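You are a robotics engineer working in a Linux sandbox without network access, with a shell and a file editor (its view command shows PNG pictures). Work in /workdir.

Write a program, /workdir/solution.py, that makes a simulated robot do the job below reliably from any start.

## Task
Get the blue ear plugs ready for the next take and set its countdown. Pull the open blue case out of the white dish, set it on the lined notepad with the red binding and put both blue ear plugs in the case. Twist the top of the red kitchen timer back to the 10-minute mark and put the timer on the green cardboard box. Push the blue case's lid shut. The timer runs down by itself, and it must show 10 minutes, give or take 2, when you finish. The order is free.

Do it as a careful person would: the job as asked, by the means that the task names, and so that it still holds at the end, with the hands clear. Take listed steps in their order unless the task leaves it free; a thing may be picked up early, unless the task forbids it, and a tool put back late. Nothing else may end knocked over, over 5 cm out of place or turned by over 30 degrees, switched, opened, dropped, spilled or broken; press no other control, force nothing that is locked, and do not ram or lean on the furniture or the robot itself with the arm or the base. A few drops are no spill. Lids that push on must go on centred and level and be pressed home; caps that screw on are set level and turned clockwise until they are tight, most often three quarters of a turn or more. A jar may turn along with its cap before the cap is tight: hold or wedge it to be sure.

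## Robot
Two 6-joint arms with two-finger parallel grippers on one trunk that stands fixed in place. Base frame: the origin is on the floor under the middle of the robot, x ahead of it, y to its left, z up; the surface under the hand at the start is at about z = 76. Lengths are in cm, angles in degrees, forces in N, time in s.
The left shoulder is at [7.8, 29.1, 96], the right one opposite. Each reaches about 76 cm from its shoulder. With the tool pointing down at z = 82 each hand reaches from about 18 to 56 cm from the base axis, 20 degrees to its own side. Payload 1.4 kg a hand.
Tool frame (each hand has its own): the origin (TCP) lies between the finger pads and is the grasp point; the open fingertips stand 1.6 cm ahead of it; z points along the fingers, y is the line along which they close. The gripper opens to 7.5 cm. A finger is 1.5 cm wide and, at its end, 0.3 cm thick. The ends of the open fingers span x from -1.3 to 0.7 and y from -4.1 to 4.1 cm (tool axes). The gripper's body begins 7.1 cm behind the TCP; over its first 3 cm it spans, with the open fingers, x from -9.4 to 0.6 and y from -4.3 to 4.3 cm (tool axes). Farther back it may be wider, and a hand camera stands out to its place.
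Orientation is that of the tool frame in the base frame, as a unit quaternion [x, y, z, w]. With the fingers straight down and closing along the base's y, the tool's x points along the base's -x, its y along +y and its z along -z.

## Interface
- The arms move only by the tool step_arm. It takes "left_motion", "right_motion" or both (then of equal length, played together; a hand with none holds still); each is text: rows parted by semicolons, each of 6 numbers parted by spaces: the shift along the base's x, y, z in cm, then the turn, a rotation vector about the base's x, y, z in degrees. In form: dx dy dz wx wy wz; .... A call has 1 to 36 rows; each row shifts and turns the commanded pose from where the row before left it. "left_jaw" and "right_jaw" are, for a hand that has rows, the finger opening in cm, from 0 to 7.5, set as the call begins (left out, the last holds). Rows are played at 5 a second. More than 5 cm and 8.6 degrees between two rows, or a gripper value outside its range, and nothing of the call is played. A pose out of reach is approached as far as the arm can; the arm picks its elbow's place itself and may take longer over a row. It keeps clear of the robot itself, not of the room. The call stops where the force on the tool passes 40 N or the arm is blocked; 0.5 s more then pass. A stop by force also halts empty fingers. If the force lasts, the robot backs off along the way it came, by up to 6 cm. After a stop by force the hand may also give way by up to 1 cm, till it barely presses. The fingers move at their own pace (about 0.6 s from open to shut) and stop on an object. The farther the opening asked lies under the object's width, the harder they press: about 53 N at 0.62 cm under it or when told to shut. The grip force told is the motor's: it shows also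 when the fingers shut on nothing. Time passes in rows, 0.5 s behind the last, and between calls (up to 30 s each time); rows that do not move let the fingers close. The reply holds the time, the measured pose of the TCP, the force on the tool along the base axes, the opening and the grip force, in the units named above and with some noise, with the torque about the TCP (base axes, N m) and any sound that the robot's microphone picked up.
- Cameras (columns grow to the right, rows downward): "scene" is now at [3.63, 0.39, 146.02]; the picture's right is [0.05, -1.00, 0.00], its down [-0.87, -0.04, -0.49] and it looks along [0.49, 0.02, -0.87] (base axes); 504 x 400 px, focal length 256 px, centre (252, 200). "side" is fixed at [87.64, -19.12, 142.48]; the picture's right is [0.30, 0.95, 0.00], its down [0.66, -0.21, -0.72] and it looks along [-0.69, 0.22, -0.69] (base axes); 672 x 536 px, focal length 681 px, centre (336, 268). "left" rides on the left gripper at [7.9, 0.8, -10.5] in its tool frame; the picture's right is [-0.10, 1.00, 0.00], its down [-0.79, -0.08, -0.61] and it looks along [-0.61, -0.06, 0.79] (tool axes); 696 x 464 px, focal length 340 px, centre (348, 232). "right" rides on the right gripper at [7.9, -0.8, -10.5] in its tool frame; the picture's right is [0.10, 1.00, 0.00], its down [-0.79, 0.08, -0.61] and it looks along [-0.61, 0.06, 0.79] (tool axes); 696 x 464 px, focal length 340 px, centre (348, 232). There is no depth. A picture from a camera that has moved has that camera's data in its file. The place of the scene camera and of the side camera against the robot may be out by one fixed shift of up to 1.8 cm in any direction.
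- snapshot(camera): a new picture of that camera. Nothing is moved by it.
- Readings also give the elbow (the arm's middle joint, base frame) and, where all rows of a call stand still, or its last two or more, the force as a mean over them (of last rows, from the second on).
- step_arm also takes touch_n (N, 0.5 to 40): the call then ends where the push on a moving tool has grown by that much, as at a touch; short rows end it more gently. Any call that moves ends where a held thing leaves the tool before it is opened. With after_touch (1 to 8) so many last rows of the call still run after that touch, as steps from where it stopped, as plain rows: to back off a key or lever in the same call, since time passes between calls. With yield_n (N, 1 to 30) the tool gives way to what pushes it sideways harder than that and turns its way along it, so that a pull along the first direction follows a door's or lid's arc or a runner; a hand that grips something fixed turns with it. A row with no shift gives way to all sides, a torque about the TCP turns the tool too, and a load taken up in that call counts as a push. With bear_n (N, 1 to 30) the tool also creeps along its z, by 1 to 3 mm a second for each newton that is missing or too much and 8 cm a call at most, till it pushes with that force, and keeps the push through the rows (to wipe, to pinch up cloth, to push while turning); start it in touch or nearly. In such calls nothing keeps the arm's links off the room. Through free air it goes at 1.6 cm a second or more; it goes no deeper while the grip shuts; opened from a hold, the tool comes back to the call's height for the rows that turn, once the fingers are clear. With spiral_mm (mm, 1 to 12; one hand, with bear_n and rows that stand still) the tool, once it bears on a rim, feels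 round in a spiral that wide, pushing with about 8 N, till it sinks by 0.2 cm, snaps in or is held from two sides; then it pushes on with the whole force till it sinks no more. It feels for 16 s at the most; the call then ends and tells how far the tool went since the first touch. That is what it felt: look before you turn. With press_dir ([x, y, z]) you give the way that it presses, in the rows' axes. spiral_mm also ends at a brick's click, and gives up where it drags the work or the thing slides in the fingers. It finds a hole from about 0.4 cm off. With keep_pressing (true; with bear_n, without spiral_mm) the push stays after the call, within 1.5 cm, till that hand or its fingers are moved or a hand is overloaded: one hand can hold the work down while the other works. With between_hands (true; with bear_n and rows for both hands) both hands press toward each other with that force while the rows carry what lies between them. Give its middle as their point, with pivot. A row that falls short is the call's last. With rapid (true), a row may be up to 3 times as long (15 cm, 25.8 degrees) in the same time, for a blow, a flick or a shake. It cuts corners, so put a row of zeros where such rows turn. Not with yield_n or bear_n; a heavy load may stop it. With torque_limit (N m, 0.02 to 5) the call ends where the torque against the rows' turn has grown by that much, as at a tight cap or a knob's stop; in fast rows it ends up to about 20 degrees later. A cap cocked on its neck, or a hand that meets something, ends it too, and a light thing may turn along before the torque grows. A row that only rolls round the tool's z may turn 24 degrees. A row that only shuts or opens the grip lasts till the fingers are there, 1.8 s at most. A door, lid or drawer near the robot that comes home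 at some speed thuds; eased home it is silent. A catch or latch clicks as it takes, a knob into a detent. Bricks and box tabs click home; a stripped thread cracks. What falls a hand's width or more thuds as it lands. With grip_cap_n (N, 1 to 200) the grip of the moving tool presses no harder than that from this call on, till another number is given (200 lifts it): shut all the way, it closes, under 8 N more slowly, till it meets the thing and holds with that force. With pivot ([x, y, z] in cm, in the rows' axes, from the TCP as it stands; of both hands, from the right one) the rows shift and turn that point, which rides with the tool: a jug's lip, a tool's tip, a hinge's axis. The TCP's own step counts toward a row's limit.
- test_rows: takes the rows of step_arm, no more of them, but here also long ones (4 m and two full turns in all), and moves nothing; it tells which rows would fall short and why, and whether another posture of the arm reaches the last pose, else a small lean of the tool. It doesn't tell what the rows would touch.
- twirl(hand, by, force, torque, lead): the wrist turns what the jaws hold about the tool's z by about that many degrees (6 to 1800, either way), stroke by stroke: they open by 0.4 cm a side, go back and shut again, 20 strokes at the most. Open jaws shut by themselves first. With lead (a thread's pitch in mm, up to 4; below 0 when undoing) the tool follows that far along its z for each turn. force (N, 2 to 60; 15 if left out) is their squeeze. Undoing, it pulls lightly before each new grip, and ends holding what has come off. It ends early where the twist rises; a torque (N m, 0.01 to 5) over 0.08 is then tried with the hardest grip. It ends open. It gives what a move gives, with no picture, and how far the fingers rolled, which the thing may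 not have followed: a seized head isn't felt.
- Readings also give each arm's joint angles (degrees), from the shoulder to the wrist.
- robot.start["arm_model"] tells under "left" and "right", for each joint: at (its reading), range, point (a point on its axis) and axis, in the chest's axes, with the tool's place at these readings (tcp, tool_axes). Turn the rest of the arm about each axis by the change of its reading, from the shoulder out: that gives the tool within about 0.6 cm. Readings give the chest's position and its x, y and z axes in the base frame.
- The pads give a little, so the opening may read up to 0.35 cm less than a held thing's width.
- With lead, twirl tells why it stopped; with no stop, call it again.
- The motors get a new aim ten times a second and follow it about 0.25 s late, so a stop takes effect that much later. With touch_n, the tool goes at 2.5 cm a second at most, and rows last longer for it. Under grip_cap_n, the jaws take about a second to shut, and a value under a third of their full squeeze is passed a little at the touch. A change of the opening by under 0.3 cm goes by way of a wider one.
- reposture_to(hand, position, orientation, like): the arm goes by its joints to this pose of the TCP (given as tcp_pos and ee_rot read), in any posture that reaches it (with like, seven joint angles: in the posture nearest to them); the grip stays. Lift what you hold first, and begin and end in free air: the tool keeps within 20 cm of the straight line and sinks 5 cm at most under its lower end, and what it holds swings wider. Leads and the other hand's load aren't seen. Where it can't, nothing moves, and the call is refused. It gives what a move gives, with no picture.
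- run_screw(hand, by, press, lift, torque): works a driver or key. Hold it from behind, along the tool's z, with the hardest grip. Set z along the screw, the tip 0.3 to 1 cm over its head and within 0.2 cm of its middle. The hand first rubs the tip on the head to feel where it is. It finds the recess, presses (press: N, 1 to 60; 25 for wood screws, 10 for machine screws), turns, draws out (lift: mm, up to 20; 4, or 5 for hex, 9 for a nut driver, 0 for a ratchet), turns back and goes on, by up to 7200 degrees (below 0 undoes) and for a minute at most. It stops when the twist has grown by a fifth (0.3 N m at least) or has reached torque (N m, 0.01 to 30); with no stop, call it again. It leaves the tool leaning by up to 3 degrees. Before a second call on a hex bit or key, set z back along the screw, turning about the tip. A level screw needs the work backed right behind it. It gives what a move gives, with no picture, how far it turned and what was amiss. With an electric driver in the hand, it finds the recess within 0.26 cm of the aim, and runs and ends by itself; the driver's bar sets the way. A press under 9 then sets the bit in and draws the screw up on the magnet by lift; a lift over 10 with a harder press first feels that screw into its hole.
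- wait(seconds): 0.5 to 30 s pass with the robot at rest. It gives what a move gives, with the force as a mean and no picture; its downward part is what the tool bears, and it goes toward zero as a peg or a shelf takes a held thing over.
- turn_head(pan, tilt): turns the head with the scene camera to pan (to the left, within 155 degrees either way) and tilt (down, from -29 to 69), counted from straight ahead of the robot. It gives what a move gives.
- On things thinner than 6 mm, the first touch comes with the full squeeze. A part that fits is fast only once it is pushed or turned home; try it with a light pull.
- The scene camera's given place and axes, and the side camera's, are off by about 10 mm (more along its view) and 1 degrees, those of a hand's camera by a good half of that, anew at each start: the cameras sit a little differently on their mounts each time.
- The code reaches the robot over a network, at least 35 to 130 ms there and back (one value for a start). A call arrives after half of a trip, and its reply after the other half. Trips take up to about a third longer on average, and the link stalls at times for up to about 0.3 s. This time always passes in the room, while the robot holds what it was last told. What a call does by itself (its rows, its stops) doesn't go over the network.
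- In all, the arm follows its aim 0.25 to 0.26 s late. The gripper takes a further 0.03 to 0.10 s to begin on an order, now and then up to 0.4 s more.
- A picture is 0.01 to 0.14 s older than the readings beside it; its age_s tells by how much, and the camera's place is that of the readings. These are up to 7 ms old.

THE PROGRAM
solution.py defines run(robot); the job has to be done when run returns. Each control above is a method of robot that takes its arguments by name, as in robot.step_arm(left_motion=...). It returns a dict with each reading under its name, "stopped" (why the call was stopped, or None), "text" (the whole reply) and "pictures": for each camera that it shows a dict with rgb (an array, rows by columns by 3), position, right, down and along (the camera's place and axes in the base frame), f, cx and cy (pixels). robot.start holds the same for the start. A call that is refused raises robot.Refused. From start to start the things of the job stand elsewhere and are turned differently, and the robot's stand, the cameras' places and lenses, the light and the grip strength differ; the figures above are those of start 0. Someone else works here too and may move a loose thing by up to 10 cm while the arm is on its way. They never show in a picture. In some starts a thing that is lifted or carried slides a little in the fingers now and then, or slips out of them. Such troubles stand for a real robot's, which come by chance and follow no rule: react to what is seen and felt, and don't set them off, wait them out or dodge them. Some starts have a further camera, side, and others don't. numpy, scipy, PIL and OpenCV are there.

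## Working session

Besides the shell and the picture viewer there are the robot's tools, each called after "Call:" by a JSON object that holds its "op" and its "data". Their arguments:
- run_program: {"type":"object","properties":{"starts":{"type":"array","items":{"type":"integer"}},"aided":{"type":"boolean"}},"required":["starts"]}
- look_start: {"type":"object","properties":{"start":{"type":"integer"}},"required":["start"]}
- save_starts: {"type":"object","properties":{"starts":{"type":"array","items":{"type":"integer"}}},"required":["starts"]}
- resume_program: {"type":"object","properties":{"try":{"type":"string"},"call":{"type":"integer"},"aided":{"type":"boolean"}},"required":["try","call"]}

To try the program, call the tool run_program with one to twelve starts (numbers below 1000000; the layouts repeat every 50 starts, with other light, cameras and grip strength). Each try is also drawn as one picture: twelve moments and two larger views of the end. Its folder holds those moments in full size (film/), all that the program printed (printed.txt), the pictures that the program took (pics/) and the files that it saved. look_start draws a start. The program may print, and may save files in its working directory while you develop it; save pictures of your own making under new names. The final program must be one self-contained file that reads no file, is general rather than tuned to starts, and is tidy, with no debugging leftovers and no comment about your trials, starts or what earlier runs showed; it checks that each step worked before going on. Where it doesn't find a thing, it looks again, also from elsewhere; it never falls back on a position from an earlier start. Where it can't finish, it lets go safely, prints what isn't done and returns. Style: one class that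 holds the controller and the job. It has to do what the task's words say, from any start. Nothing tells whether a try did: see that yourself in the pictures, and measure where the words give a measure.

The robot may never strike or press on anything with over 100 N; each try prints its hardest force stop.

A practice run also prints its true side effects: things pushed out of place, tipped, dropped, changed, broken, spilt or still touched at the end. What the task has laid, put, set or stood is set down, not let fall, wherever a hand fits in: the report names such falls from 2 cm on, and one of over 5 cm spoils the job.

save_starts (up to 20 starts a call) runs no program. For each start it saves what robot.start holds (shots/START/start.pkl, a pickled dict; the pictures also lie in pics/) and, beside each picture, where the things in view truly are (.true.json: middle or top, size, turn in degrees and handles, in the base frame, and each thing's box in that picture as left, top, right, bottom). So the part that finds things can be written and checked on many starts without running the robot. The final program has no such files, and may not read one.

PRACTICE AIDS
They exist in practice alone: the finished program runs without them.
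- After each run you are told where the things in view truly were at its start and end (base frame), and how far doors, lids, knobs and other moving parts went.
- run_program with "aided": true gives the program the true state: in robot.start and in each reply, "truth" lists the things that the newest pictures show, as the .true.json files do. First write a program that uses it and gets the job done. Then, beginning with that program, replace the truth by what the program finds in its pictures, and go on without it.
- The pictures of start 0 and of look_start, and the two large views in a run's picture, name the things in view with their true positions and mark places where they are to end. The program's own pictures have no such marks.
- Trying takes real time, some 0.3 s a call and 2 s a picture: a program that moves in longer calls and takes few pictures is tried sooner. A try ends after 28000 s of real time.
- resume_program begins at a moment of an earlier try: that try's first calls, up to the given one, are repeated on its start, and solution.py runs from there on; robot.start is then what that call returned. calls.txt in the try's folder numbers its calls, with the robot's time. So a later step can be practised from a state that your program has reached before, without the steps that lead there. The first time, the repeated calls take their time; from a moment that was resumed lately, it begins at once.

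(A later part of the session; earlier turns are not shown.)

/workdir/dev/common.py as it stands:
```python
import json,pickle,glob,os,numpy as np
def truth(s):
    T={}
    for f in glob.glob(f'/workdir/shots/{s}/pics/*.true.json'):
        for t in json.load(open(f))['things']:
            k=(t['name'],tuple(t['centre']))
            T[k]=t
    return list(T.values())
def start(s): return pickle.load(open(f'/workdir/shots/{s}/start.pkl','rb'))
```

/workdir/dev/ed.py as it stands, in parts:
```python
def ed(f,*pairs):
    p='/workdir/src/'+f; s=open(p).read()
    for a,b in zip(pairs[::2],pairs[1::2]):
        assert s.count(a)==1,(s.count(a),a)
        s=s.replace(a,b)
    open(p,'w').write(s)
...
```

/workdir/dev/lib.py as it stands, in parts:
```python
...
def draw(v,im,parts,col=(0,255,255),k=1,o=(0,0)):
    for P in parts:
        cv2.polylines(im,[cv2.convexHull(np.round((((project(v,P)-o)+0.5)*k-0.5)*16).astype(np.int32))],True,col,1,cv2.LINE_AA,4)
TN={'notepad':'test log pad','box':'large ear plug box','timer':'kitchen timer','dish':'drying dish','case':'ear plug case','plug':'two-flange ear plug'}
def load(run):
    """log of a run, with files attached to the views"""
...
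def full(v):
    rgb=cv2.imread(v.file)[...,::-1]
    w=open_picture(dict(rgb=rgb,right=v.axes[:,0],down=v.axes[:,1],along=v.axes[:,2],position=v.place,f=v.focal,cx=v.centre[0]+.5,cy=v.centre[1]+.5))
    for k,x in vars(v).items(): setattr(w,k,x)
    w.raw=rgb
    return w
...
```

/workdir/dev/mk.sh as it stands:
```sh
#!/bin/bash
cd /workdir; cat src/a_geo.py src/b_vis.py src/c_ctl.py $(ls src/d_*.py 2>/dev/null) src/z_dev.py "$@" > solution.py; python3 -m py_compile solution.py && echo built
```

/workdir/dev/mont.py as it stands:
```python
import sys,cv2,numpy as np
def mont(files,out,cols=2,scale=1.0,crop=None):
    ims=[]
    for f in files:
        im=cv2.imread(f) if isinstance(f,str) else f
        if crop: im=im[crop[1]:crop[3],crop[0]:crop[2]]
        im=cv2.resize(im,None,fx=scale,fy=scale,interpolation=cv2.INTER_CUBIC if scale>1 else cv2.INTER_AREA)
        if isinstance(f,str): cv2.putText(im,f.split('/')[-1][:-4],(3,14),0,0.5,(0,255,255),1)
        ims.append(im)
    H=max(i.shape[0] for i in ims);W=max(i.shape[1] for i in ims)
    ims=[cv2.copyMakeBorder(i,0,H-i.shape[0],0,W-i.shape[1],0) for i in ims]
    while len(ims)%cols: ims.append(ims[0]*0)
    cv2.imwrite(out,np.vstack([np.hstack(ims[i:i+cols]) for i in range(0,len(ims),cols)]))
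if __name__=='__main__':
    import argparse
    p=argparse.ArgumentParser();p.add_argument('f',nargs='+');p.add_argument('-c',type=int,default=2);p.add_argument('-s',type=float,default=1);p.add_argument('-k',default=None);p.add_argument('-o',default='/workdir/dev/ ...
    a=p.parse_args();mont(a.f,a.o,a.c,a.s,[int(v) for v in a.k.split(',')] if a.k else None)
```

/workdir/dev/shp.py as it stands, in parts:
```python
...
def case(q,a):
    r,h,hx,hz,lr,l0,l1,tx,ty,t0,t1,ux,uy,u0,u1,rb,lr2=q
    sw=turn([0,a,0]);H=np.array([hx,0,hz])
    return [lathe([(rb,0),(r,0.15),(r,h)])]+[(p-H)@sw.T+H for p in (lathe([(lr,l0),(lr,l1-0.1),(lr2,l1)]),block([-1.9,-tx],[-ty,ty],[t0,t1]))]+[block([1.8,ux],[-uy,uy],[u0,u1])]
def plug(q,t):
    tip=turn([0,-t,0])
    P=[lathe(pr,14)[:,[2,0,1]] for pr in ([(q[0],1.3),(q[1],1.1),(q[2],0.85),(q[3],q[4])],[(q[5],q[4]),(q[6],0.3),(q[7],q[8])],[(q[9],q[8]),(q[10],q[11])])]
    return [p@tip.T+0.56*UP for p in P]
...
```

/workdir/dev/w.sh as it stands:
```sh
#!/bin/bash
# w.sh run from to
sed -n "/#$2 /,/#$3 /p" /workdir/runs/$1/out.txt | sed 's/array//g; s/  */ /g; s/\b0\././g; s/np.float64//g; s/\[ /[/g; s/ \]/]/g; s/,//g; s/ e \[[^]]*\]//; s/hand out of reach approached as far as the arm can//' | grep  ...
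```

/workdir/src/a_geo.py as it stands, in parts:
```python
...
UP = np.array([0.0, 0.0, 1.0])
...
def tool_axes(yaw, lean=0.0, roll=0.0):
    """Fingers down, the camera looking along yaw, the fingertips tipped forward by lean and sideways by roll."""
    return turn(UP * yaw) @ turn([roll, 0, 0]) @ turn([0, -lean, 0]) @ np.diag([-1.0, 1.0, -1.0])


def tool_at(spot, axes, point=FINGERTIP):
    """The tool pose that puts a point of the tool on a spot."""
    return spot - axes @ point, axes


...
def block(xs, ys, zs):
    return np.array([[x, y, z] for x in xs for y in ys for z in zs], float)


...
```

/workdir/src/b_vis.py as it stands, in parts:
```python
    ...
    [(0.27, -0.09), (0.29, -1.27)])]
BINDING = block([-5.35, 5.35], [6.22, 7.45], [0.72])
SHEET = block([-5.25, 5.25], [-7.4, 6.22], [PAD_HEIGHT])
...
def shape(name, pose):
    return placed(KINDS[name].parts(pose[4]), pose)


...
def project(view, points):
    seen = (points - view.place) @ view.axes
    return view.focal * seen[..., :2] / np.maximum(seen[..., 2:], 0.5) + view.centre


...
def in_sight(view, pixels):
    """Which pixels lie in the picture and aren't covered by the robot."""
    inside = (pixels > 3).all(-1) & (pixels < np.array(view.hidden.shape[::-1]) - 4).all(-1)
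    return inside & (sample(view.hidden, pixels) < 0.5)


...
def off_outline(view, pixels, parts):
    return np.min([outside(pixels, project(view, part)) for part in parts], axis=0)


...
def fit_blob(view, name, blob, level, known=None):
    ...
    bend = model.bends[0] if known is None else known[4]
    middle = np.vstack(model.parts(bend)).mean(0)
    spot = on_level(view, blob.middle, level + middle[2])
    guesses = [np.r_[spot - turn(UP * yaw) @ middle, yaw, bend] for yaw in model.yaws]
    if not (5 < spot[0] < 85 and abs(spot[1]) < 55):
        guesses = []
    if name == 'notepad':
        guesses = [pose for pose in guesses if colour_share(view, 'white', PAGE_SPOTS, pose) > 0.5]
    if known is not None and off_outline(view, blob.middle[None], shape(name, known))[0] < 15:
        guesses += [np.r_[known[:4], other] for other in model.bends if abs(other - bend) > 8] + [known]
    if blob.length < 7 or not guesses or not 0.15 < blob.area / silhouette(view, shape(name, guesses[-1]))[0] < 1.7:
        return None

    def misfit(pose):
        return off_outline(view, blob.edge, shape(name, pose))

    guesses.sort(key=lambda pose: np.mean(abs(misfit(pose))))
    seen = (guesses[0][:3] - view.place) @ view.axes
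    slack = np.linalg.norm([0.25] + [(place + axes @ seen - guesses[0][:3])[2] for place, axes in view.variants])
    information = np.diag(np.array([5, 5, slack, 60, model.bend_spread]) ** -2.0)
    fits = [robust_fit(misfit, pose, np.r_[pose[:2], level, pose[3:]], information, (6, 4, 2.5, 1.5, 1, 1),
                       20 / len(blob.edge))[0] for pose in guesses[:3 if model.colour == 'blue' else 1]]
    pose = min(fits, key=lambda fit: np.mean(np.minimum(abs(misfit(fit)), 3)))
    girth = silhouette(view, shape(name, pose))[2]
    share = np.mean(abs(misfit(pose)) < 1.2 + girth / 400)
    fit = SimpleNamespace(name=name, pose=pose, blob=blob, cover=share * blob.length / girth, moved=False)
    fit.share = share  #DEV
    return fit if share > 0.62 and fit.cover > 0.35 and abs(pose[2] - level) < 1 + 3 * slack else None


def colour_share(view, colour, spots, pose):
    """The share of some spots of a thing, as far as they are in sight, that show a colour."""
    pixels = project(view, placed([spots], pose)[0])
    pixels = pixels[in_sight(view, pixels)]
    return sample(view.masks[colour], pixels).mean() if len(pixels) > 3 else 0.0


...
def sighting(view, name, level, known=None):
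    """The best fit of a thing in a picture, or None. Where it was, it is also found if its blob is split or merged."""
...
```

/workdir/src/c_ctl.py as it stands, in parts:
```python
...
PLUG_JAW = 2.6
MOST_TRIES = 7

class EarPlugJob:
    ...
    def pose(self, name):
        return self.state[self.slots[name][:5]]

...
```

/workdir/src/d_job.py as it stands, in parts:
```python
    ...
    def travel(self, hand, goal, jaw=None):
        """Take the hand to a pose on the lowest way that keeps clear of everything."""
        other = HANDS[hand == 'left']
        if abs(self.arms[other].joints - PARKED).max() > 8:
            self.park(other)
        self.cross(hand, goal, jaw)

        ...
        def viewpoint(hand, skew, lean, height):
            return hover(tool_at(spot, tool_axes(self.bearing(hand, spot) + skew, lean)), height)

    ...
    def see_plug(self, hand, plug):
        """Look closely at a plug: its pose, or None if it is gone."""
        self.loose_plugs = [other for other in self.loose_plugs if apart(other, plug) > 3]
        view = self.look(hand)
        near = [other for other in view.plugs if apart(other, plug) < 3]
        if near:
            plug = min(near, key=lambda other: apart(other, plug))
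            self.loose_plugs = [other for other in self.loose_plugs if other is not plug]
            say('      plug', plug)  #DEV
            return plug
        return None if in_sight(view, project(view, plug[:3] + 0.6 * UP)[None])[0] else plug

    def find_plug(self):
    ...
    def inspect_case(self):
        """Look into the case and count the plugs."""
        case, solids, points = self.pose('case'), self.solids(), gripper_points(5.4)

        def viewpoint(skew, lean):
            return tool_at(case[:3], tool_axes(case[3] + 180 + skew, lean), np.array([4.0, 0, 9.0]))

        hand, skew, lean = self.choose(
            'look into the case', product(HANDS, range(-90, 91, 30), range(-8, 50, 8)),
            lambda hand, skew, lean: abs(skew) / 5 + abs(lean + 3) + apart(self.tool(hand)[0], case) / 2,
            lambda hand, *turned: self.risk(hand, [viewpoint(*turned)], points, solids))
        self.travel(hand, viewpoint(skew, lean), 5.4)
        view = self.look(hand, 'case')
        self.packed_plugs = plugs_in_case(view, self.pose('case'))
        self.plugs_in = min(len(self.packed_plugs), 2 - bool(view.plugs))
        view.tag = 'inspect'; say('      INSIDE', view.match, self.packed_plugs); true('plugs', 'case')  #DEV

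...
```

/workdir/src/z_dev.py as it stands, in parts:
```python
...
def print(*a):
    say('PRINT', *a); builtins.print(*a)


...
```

```bash
cd /workdir/dev && cat > t1.py <<'E'
from lib import *
def tr(run,name,a,b):
    L=pickle.load(open(f'/workdir/runs/{run}/log.pkl','rb')); print(run)
    for i in range(a,b):
        c=L['calls'][i]; t=[t for t in c[2].get('truth',[]) if t['name']==TN.get(name,name)]
        d=[t.get('now') for t in c[2].get('truth',[]) if t['name']=='dial']
        print('  ',i,c[0],c[2].get('time'),c[2].get('right_tcp_pos'),c[2].get('right_finger_gap'),[(x['centre'],x.get('yaw'),x.get('tilt')) for x in t],d,c[2].get('heard') or '')
tr('020_start15','timer',130,136)
tr('020_start3','timer',115,120)
tr('020_start19','timer',128,134)
tr('020_start13','timer',136,144)
E
python3 t1.py; cd ..; dev/w.sh 020_start28 82 88 190; dev/w.sh 020_start13 134 143 190
```

```text
020_start15
   130 snapshot None None None [([36.0, -15.1, 77.7], -90.0, 0)] [62.0] 
   131 step_arm 168.1 [34.02, -15.11, 85.74] 7.5 [([36.0, -15.1, 77.7], -90.0, 0)] [61.7] 
   132 snapshot None None None [([35.8, -14.6, 77.7], -90.0, 0)] [61.7] 
   133 step_arm 170.4 [37.37, -13.54, 81.66] 7.48 [([33.5, -8.5, 77.7], -87.0, 0)] [18.5] 
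   134 step_arm 176.0 [26.58, -48.15, 101.88] 7.5 [([33.0, -8.6, 77.7], -92.0, 0)] [21.7] 
   135 snapshot None None None [([33.0, -8.6, 77.7], -92.0, 0)] [21.7] 
020_start3
   115 step_arm 138.1 [40.86, -9.92, 85.74] 7.5 [([41.0, -10.0, 77.7], -90.0, 0)] [90.4] 
   116 snapshot None None None [([41.0, -10.0, 77.7], -90.0, 0)] [90.4] 
   117 step_arm 140.3 [41.01, -9.93, 81.87] 7.5 [([46.3, -15.2, 77.7], -88.0, 0)] [90.2] 
   118 snapshot None None None [([46.3, -15.2, 77.7], -88.0, 0)] [90.2] 
   119 step_arm 147.1 [26.82, -48.08, 102.23] 7.5 [([46.3, -15.2, 77.7], -88.0, 0)] [89.5] 
020_start19
   128 step_arm 159.1 [38.89, -20.33, 85.59] 7.49 [([41.0, -20.0, 77.7], -90.0, 0)] [61.1] 
   129 snapshot None None None [([41.0, -20.0, 77.7], -90.0, 0)] [61.1] 
   130 step_arm 161.6 [40.18, -20.02, 79.53] 7.49 [([48.3, -22.2, 77.7], -90.0, 0)] [60.9] 
   131 step_arm 162.5 [40.29, -19.85, 79.73] 7.49 [([48.3, -22.2, 77.7], -90.0, 0)] [60.8] 
   132 snapshot None None None [([48.3, -22.2, 77.7], -90.0, 0)] [60.8] 
   133 step_arm 167.7 [26.53, -48.28, 101.86] 7.49 [([48.3, -22.2, 77.7], -90.0, 0)] [60.3] 
020_start13
   136 step_arm 168.4 [45.2, -10.47, 79.15] 7.49 [([46.0, -10.1, 77.7], -90.0, 0)] [60.2] 
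   137 step_arm 169.2 [45.17, -10.36, 79.17] 7.49 [([46.0, -10.1, 77.7], -90.0, 0)] [60.1] 
   138 step_arm 171.0 [45.22, -10.47, 79.17] 6.14 [([46.0, -10.0, 77.7], -90.0, 0)] [59.9] 
   139 step_arm 172.1 [44.32, -10.87, 80.13] 6.14 [([45.0, -10.6, 78.6], -90.0, 2)] [59.9] 
   140 step_arm 174.4 [61.08, -14.51, 83.25] 3.14 [([50.2, -12.2, 77.7], -96.0, 0)] [61.5] 
   141 step_arm 181.2 [26.78, -48.06, 102.79] 0.0 [([50.2, -12.2, 77.7], -96.0, 0)] [60.8] 
   142 snapshot None None None [([50.2, -12.2, 77.7], -96.0, 0)] [60.8] 
   143 step_arm 189.6 [62.78, -16.64, 88.16] 7.46 [([50.2, -12.2, 77.7], -96.0, 0)] [60.0] 
#82 t=103.2 l [43.4 14.92 84.55] y-14 l8 F [.8 1.2 -2.3] gap 1.33 .0 
 choose look into the case ('left' 0 0) 3
#83 t=104.5 l [47.85 14.34 85.65] y-14 l-0 F [-9.2 2.4 -1.1] gap 5.38 .1 
 #84 look left dis(2) !cas(50) cas(-0) not(-12) plugs [] .5s
 INSIDE [(.82) (.53)] [([-.1 -.6 .  342.]) ([.  .85 .  162.])]
 TRUE plugs [43.1 13.8 77.4] -14.0 54 | plugs [43.2 15.2 77.4] 162.0 19 | case [43.2 14.6 77.5] -108.0 0 
STEP shut_lid
 choose press the lid ('left' 0 10) 1
#85 t=107.0 l [44.24 14.76 83.49] y1 l10 F [2.9 -.3 .0] gap 5.38 .0 
 #86 look left box(2) dis(3) !cas(393) cas(-0) not(-6) plugs [] .6s
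PRINT Setback: the case is no longer where it was
#87 t=113.2 l [27.24 48.91 102.45] y-31 l6 F [3.2 -.7 2.2] gap 5.38 .1 
 #88 look scene box(-1) tim(-1) dis(1) not(-0) plugs [] .2s
#134 t=166.8 r [45.01 -10.41 79.4] y10 l37 F [-3.3 -.6 1.2] gap 7.49 .1 
 settle [-.32 -.1 -.22]
#135 t=167.6 r [45.03 -10.46 79.42] y10 l37 F [-1.8 .1 -.6] gap 7.49 .0 
 settle [-.29 -.15 -.2]
#136 t=168.4 r [45.29 -10.29 79.62] y10 l37 F [-2.2 -.9 1.1] gap 7.49 .1 
 settle [-.03 .02 -.01]
#137 t=169.2 r [45.26 -10.18 79.64] y10 l37 F [-2.6 -1.4 .3] gap 7.49 .1 
#138 t=171.0 r [45.31 -10.29 79.64] y10 l37 F [-.7 .0 -.7] gap 6.14 26.0 
#139 t=172.1 r [44.42 -10.69 80.6] y10 l35 F [1.4 -.3 -5.4] gap 6.14 26.4 
 choose get there (0 0) 1
#140 t=174.4 r [61.11 -14.23 83.68] y10 l38 F [-6.9 -3.0 -1.6] gap 3.14 .1 stopped in row 8 (right hand): the held thing left the tool; the comma {'stopped in row 8 (right hand)': 'the held 
PRINT Setback: the right hand did not get there: stopped in row 8 (right hand): the held thing left the tool; the commanded pose is now the measured one
#141 t=181.2 r [26.82 -48.36 103.81] y31 l6 F [-1.3 1.4 -1.6] gap .0 1.8 
 #142 look scene box(-0) !tim(25) tim(-1) dis(0) not(-0) plugs [] .3s
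STEP move_timer
 choose take the timer to the box ('right' 30 38) 41
#143 t=189.6 r [62.86 -16.33 88.52] y30 l39 F [-14.0 -2.0 -.7] gap 7.46 .0 
```

```bash
cd /workdir && grep -l -E 'left the tool|slipped' runs/*/out.txt runs/*/printed.txt 2>/dev/null; ls runs | wc -l; cd dev; cat > t1.py <<'E'
from lib import *
L=load('020_start28')
ims=[]
for n in (84,86):
    v=L['by'][n]; im=cv2.imread(v.file); draw(v,im,shape('case',v.est['case'])); print(v.est['case'], v.found['case'].pose, v.found['case'].cover, v.found['case'].share)
    ims.append(im)
print([ (v.n,v.est['case']) for v in L['views'] if 70<v.n<84])
mont(ims,'m.png',2,0.9)
E
python3 t1.py
```

```text
runs/016_start16/out.txt
runs/019_start5/out.txt
runs/020_start13/out.txt
runs/019_start5/printed.txt
runs/020_start13/printed.txt
58
[ 44.18  14.85  76.41 181.61   7.86] [ 44.18  14.87  76.39 178.98   8.78] 0.604503816100368 1.0
[ 44.18  14.8   76.71 162.63 120.15] [ 44.1   14.81  76.7  162.75 120.18] 0.9956800667617276 0.963302752293578
[(72, array([ 44.1 ,  15.23,  76.67, 165.69, 120.04])), (74, array([ 44.1 ,  15.23,  76.68, 165.83, 120.04])), (79, array([ 44.1 ,  15.23,  76.68, 165.83, 120.04]))]
```

View /workdir/dev/m.png

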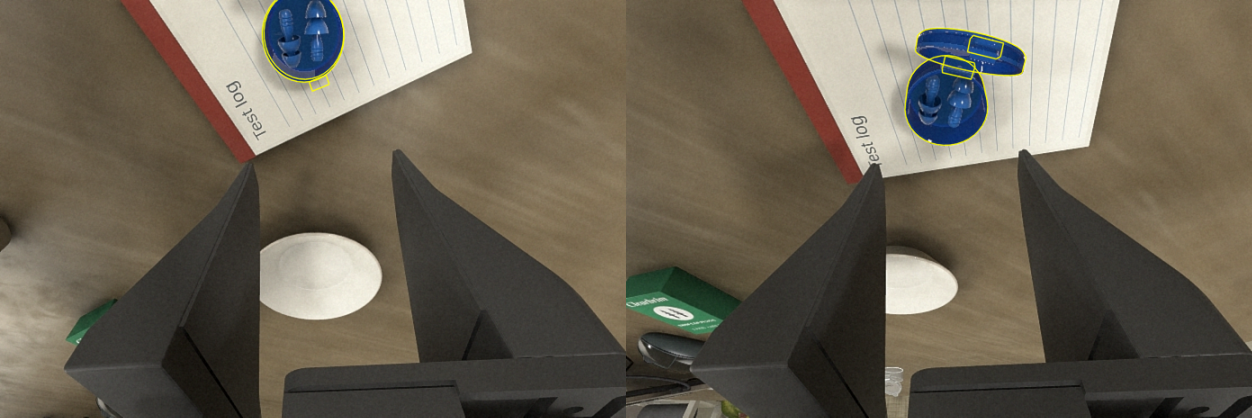

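```bash
cd /workdir && grep -B6 -A3 -E 'left the tool|slipped' runs/016_start16/out.txt | cut -c1-200 | head -30; grep -h RELEASE runs/01[89]*/out.txt runs/020*/out.txt | awk '{$1=$1};1' | cut -c1-90 | awk 'NR%2==1' | head -40; cd dev; cat > t1.py <<'E'
from lib import *
for d in sorted(glob.glob('/workdir/runs/020_*')):
    L=pickle.load(open(d+'/log.pkl','rb'))
    print(d[-7:],[(round(v.focal),project(v,v.est['case'][:3]).round()) for v in L['views'] if getattr(v,'tag','')=='inspect'][:2])
E
python3 t1.py
```

```text
#147 t=227.0 r [ 47.52 -14.62  85.63] y-9 l0 e [0.09 0.05 0.33] F [-6.8, -1.6, -0.3] gap 7.5 0.1  
   #148 look right box(8) !tim(35) tim(2) dis(15) plugs [] 0.4s
#149 t=229.0 r [ 47.68 -14.99  82.72] y-9 l0 e [0.3  0.13 0.72] F [0.3, 0.8, 2.0] gap 7.5 0.0  
      settle [ 0.02 -0.01  0.15]
   #150 look right tim(1) plugs [] 0.1s
#151 t=230.1 r [ 47.59 -15.06  82.71] y-9 l0 e [-0.03 -0.06 -0.01] F [-2.3, -1.2, -0.1] gap 7.5 0.0  
#152 t=231.9 r [ 47.99 -14.81  83.63] y-9 l1 e [0. 0. 0.] F [3.7, 1.8, 0.7] gap 3.67 0.0 stopped in row 1 (right hand): the held thing left the tool; the comma {'stopped in row 1 (right hand)': 'the h
#153 t=232.9 r [ 47.9  -14.71  83.61] y-9 l1 e [-0.02  0.09 -0.01] F [3.5, -0.2, 1.6] gap 0.75 0.1  
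#154 t=234.1 r [ 47.96 -14.75  83.44] y-9 l1 e [ 0.04  0.04 -0.17] F [2.3, 0.7, 0.7] gap 7.45 0.1  
   #155 look right box(3) tim(6) dis(6) plugs [] 0.2s
RELEASE side 0.5 est [-0.01 0.49 1.68] true [-0.23 0.56 1.8 ] yaw -1 tilt 9
RELEASE side 0.5 est [-0.12 0.45 1.72] true [-0.26 0.44 2. ] yaw -180 tilt 10
RELEASE side 0.5 est [-0. 0.51 1.77] true [-0.08 0.49 2.1 ] yaw -180 tilt 10
RELEASE side 0.5 est [0.19 0.43 2.02] true [-0.1 0.94 2. ] yaw 1 tilt 9
RELEASE side 0.5 est [-0.03 0.56 1.94] true [-0.27 0.57 2.2 ] yaw -179 tilt 9
RELEASE side 0.5 est [0.04 0.56 1.88] true [0.07 0.64 2.1 ] yaw 180 tilt 10
RELEASE side 0.5 est [0.04 0.57 1.72] true [-0.16 0.51 1.9 ] yaw -178 tilt 32
RELEASE side 0.5 est [0.02 0.48 1.7 ] true [-0.15 0.42 2. ] yaw -1 tilt 8
RELEASE side 0.5 est [-0.02 0.42 1.86] true [0.04 0.42 1.7 ] yaw 0 tilt 8
RELEASE side 0.5 est [0.04 0.62 1.65] true [-0.09 0.63 2.1 ] yaw 179 tilt 28
RELEASE side 0.5 est [-0.01 0.5 1.87] true [-0.08 0.58 2.1 ] yaw 1 tilt 8
RELEASE side 0.5 est [0.05 0.49 1.88] true [0.13 0.48 2. ] yaw 179 tilt 9
RELEASE side 0.5 est [0.12 0.53 1.92] true [-0.01 0.64 2.2 ] yaw -1 tilt 12
RELEASE side 0.5 est [0.07 0.52 1.82] true [-0.01 0.5 2. ] yaw 179 tilt 10
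RELEASE side 0.5 est [0.08 0.61 1.73] true [-0.15 0.61 2. ] yaw -176 tilt 10
RELEASE side 0.5 est [-0.01 0.42 1.73] true [0.05 0.54 1.8 ] yaw 179 tilt 5
RELEASE side 0.5 est [0.15 0.46 1.92] true [0.21 0.53 2. ] yaw 0 tilt 22
RELEASE side 0.5 est [0.05 0.47 1.87] true [-0.04 0.45 2. ] yaw 0 tilt 9
RELEASE side 0.5 est [-0.09 0.46 1.81] true [-0.07 0.44 2. ] yaw 176 tilt 30
RELEASE side 0.5 est [0.11 0.53 1.88] true [0.13 0.48 2.2 ] yaw 180 tilt 10
RELEASE side 0.5 est [-0.03 0.51 1.61] true [-0.1 0.4 1.7] yaw 179 tilt 10
RELEASE side 0.5 est [0.11 0.55 1.88] true [0.01 0.5 1.9 ] yaw 1 tilt 13
RELEASE side 0.5 est [0.04 0.49 1.9 ] true [0.05 0.42 1.9 ] yaw 180 tilt 9
RELEASE side 0.5 est [-0.1 0.61 1.75] true [-0.17 0.61 1.8 ] yaw -1 tilt 8
RELEASE side 0.5 est [0.01 0.45 1.85] true [-0.02 0.28 1.8 ] yaw 179 tilt 19
RELEASE side 0.5 est [0.05 0.46 2.01] true [0.1 0.41 2. ] yaw -1 tilt 7
RELEASE side 0.5 est [-0.12 0.52 1.77] true [-0.13 0.52 1.8 ] yaw 1 tilt 8
RELEASE side 0.5 est [0.1 0.53 1.87] true [0.19 0.55 1.9 ] yaw 180 tilt 8
RELEASE side 0.5 est [-0.03 0.51 1.7 ] true [0.1 0.53 1.7 ] yaw -1 tilt 8
RELEASE side 0.5 est [-0.02 0.49 1.77] true [-0.18 0.47 1.9 ] yaw 179 tilt 9
RELEASE side 0.5 est [0.04 0.52 1.73] true [-0.08 0.58 2. ] yaw 1 tilt 12
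RELEASE side 0.5 est [-0.02 0.52 1.57] true [-0.26 0.43 1.6 ] yaw 2 tilt 22
start11 [(340, array([329.,  68.])), (340, array([329.,  70.]))]
start13 [(340, array([339.,  71.])), (340, array([344.,  68.]))]
start14 [(340, array([351.,  68.])), (340, array([346.,  68.]))]
start15 [(340, array([341.,  55.])), (340, array([342.,  57.]))]
start17 [(340, array([332.,  87.])), (340, array([336.,  87.]))]
start18 [(340, array([348.,  70.])), (340, array([346.,  73.]))]
start19 [(340, array([340.,  73.])), (340, array([334.,  78.]))]
start20 [(340, array([337.,  74.])), (340, array([351.,  67.]))]
start21 [(340, array([334.,  55.])), (340, array([342.,  55.]))]
start28 [(340, array([348.,  24.])), (340, array([338.,  35.]))]
_start3 [(340, array([339.,  68.])), (340, array([333.,  56.]))]
_start7 [(340, array([382.,  66.])), (340, array([372.,  65.]))]
```

```bash
cd /workdir/dev && cp -r ../src ../src_020 && cat > e1.py <<'E'
from ed import *
ed('d_job.py',
"""        return None if in_sight(view, project(view, plug[:3] + 0.6 * UP)[None])[0] else plug
""",
"""        covered = not in_sight(view, project(view, plug[:3] + 0.6 * UP)[None])[0]
        return plug if covered or colour_share(view, 'blue', PLUG_SPOTS, plug) > 0.6 else None
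""",
"""        def viewpoint(skew, lean):
            return tool_at(case[:3], tool_axes(case[3] + 180 + skew, lean), np.array([4.0, 0, 9.0]))
""",
"""        def viewpoint(hand, skew, lean):
            lens, axes = self.arms[hand].mount
            ray = axes @ [0, -0.42, 1]
            return tool_at(case[:3], tool_axes(case[3] + 180 + skew, lean), lens + ray * (9 - lens[2]) / ray[2])
""",
"[viewpoint(*turned)], points, solids))\n        self.travel(hand, viewpoint(skew, lean), 5.4)",
"[viewpoint(hand, *turned)], points, solids))\n        self.travel(hand, viewpoint(hand, skew, lean), 5.4)")
ed('b_vis.py',
"BINDING = block(", "PLUG_SPOTS = block(np.linspace(-1, 1, 9), [0], [0.56])\nBINDING = block(",
"""    if known is not None and off_outline(view, blob.middle[None], shape(name, known))[0] < 15:
        guesses += [np.r_[known[:4], other] for other in model.bends if abs(other - bend) > 8] + [known]
""",
"""    tracked = known is not None and off_outline(view, blob.middle[None], shape(name, known))[0] < 15
    if tracked:
        guesses += [np.r_[known[:4], other] for other in model.bends if abs(other - bend) > 8] + [known]
""",
"""    guesses.sort(key=lambda pose: np.mean(abs(misfit(pose))))
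""",
"""    guesses.sort(key=lambda pose: np.mean(abs(misfit(pose))))
    guesses = guesses[:3] + [known] * int(tracked) if model.colour == 'blue' else guesses[:1]
""",
"for pose in guesses[:3 if model.colour == 'blue' else 1]]", "for pose in guesses]",
"np.mean(np.minimum(abs(misfit(fit)), 3)))", "np.mean(np.minimum(abs(misfit(fit)), 3)) + abs(fit[4] - bend) / 600)")
ed('c_ctl.py',"MOST_TRIES = 7","MOST_TRIES = 9")
E
python3 e1.py && ./mk.sh && cat > t1.py <<'E'
from lib import *
# refit every close case view of the last batches and compare the lid angle with the truth
bad=0;n=0
for d in sorted(glob.glob('/workdir/runs/020_*')):
    L=load(d); prev=None
    for v in L['views']:
        if prev is not None and 'case' in prev and hasattr(v,'found') and 'case' in v.found and v.found['case'].blob.length>130:
            w=full(v); k=prev['case'].copy()
            f=sighting(w,'case',k[2],k); t=v.truth.get('ear plug case lid',{}).get('now'); n+=1
            if f is None or abs(f.pose[4]-t)>8: print(d[-7:],v.n,getattr(v,'tag',''),'known',k[4].round(),'old',v.found['case'].pose[4].round(),'new',f and f.pose[4].round(),'true',t)
        prev=v.est
print(n)
E
python3 t1.py
```

```text
built
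start13 97  known 122.0 old 49.0 new None true 27.4
start18 62  known 120.0 old 60.0 new None true 120.1
start20 103  known 120.0 old 30.0 new 26.0 true 11.9
start28 57 inspect known 120.0 old 105.0 new None true 120.1
277
```

```bash
cd /workdir/dev && cat > t1.py <<'E'
from lib import *
o=[]
for d in sorted(glob.glob('/workdir/runs/0[12][09]_*')):
    if '010_' in d: continue
    L=pickle.load(open(d+'/log.pkl','rb'))
    o+=[(int(project(v,v.est['case'][:3])[1]),round(float(v.found['case'].cover),2)) for v in L['views'] if getattr(v,'tag','')=='inspect']
print(sorted(o))
E
python3 t1.py
```

```text
[(24, 0.35), (25, 0.37), (31, 0.4), (35, 0.6), (44, 0.5), (47, 0.53), (53, 0.53), (54, 0.51), (54, 0.53), (55, 0.53), (55, 0.53), (56, 0.55), (56, 0.56), (56, 0.6), (56, 0.63), (57, 0.58), (58, 0.59), (60, 0.76), (62, 0.69), (62, 0.75), (64, 0.71), (65, 0.74), (65, 0.76), (66, 0.71), (67, 0.64), (67, 0.68), (67, 0.68), (67, 0.72), (68, 0.67), (68, 0.72), (68, 0.73), (68, 0.73), (69, 0.7), (70, 0.7), (70, 0.74), (71, 0.69), (71, 0.7), (72, 0.7), (73, 0.7), (73, 0.79), (74, 0.81), (74, 0.84), (76, 0.77), (78, 0.77), (78, 0.88), (83, 0.95), (86, 0.86), (87, 1.03)]
```

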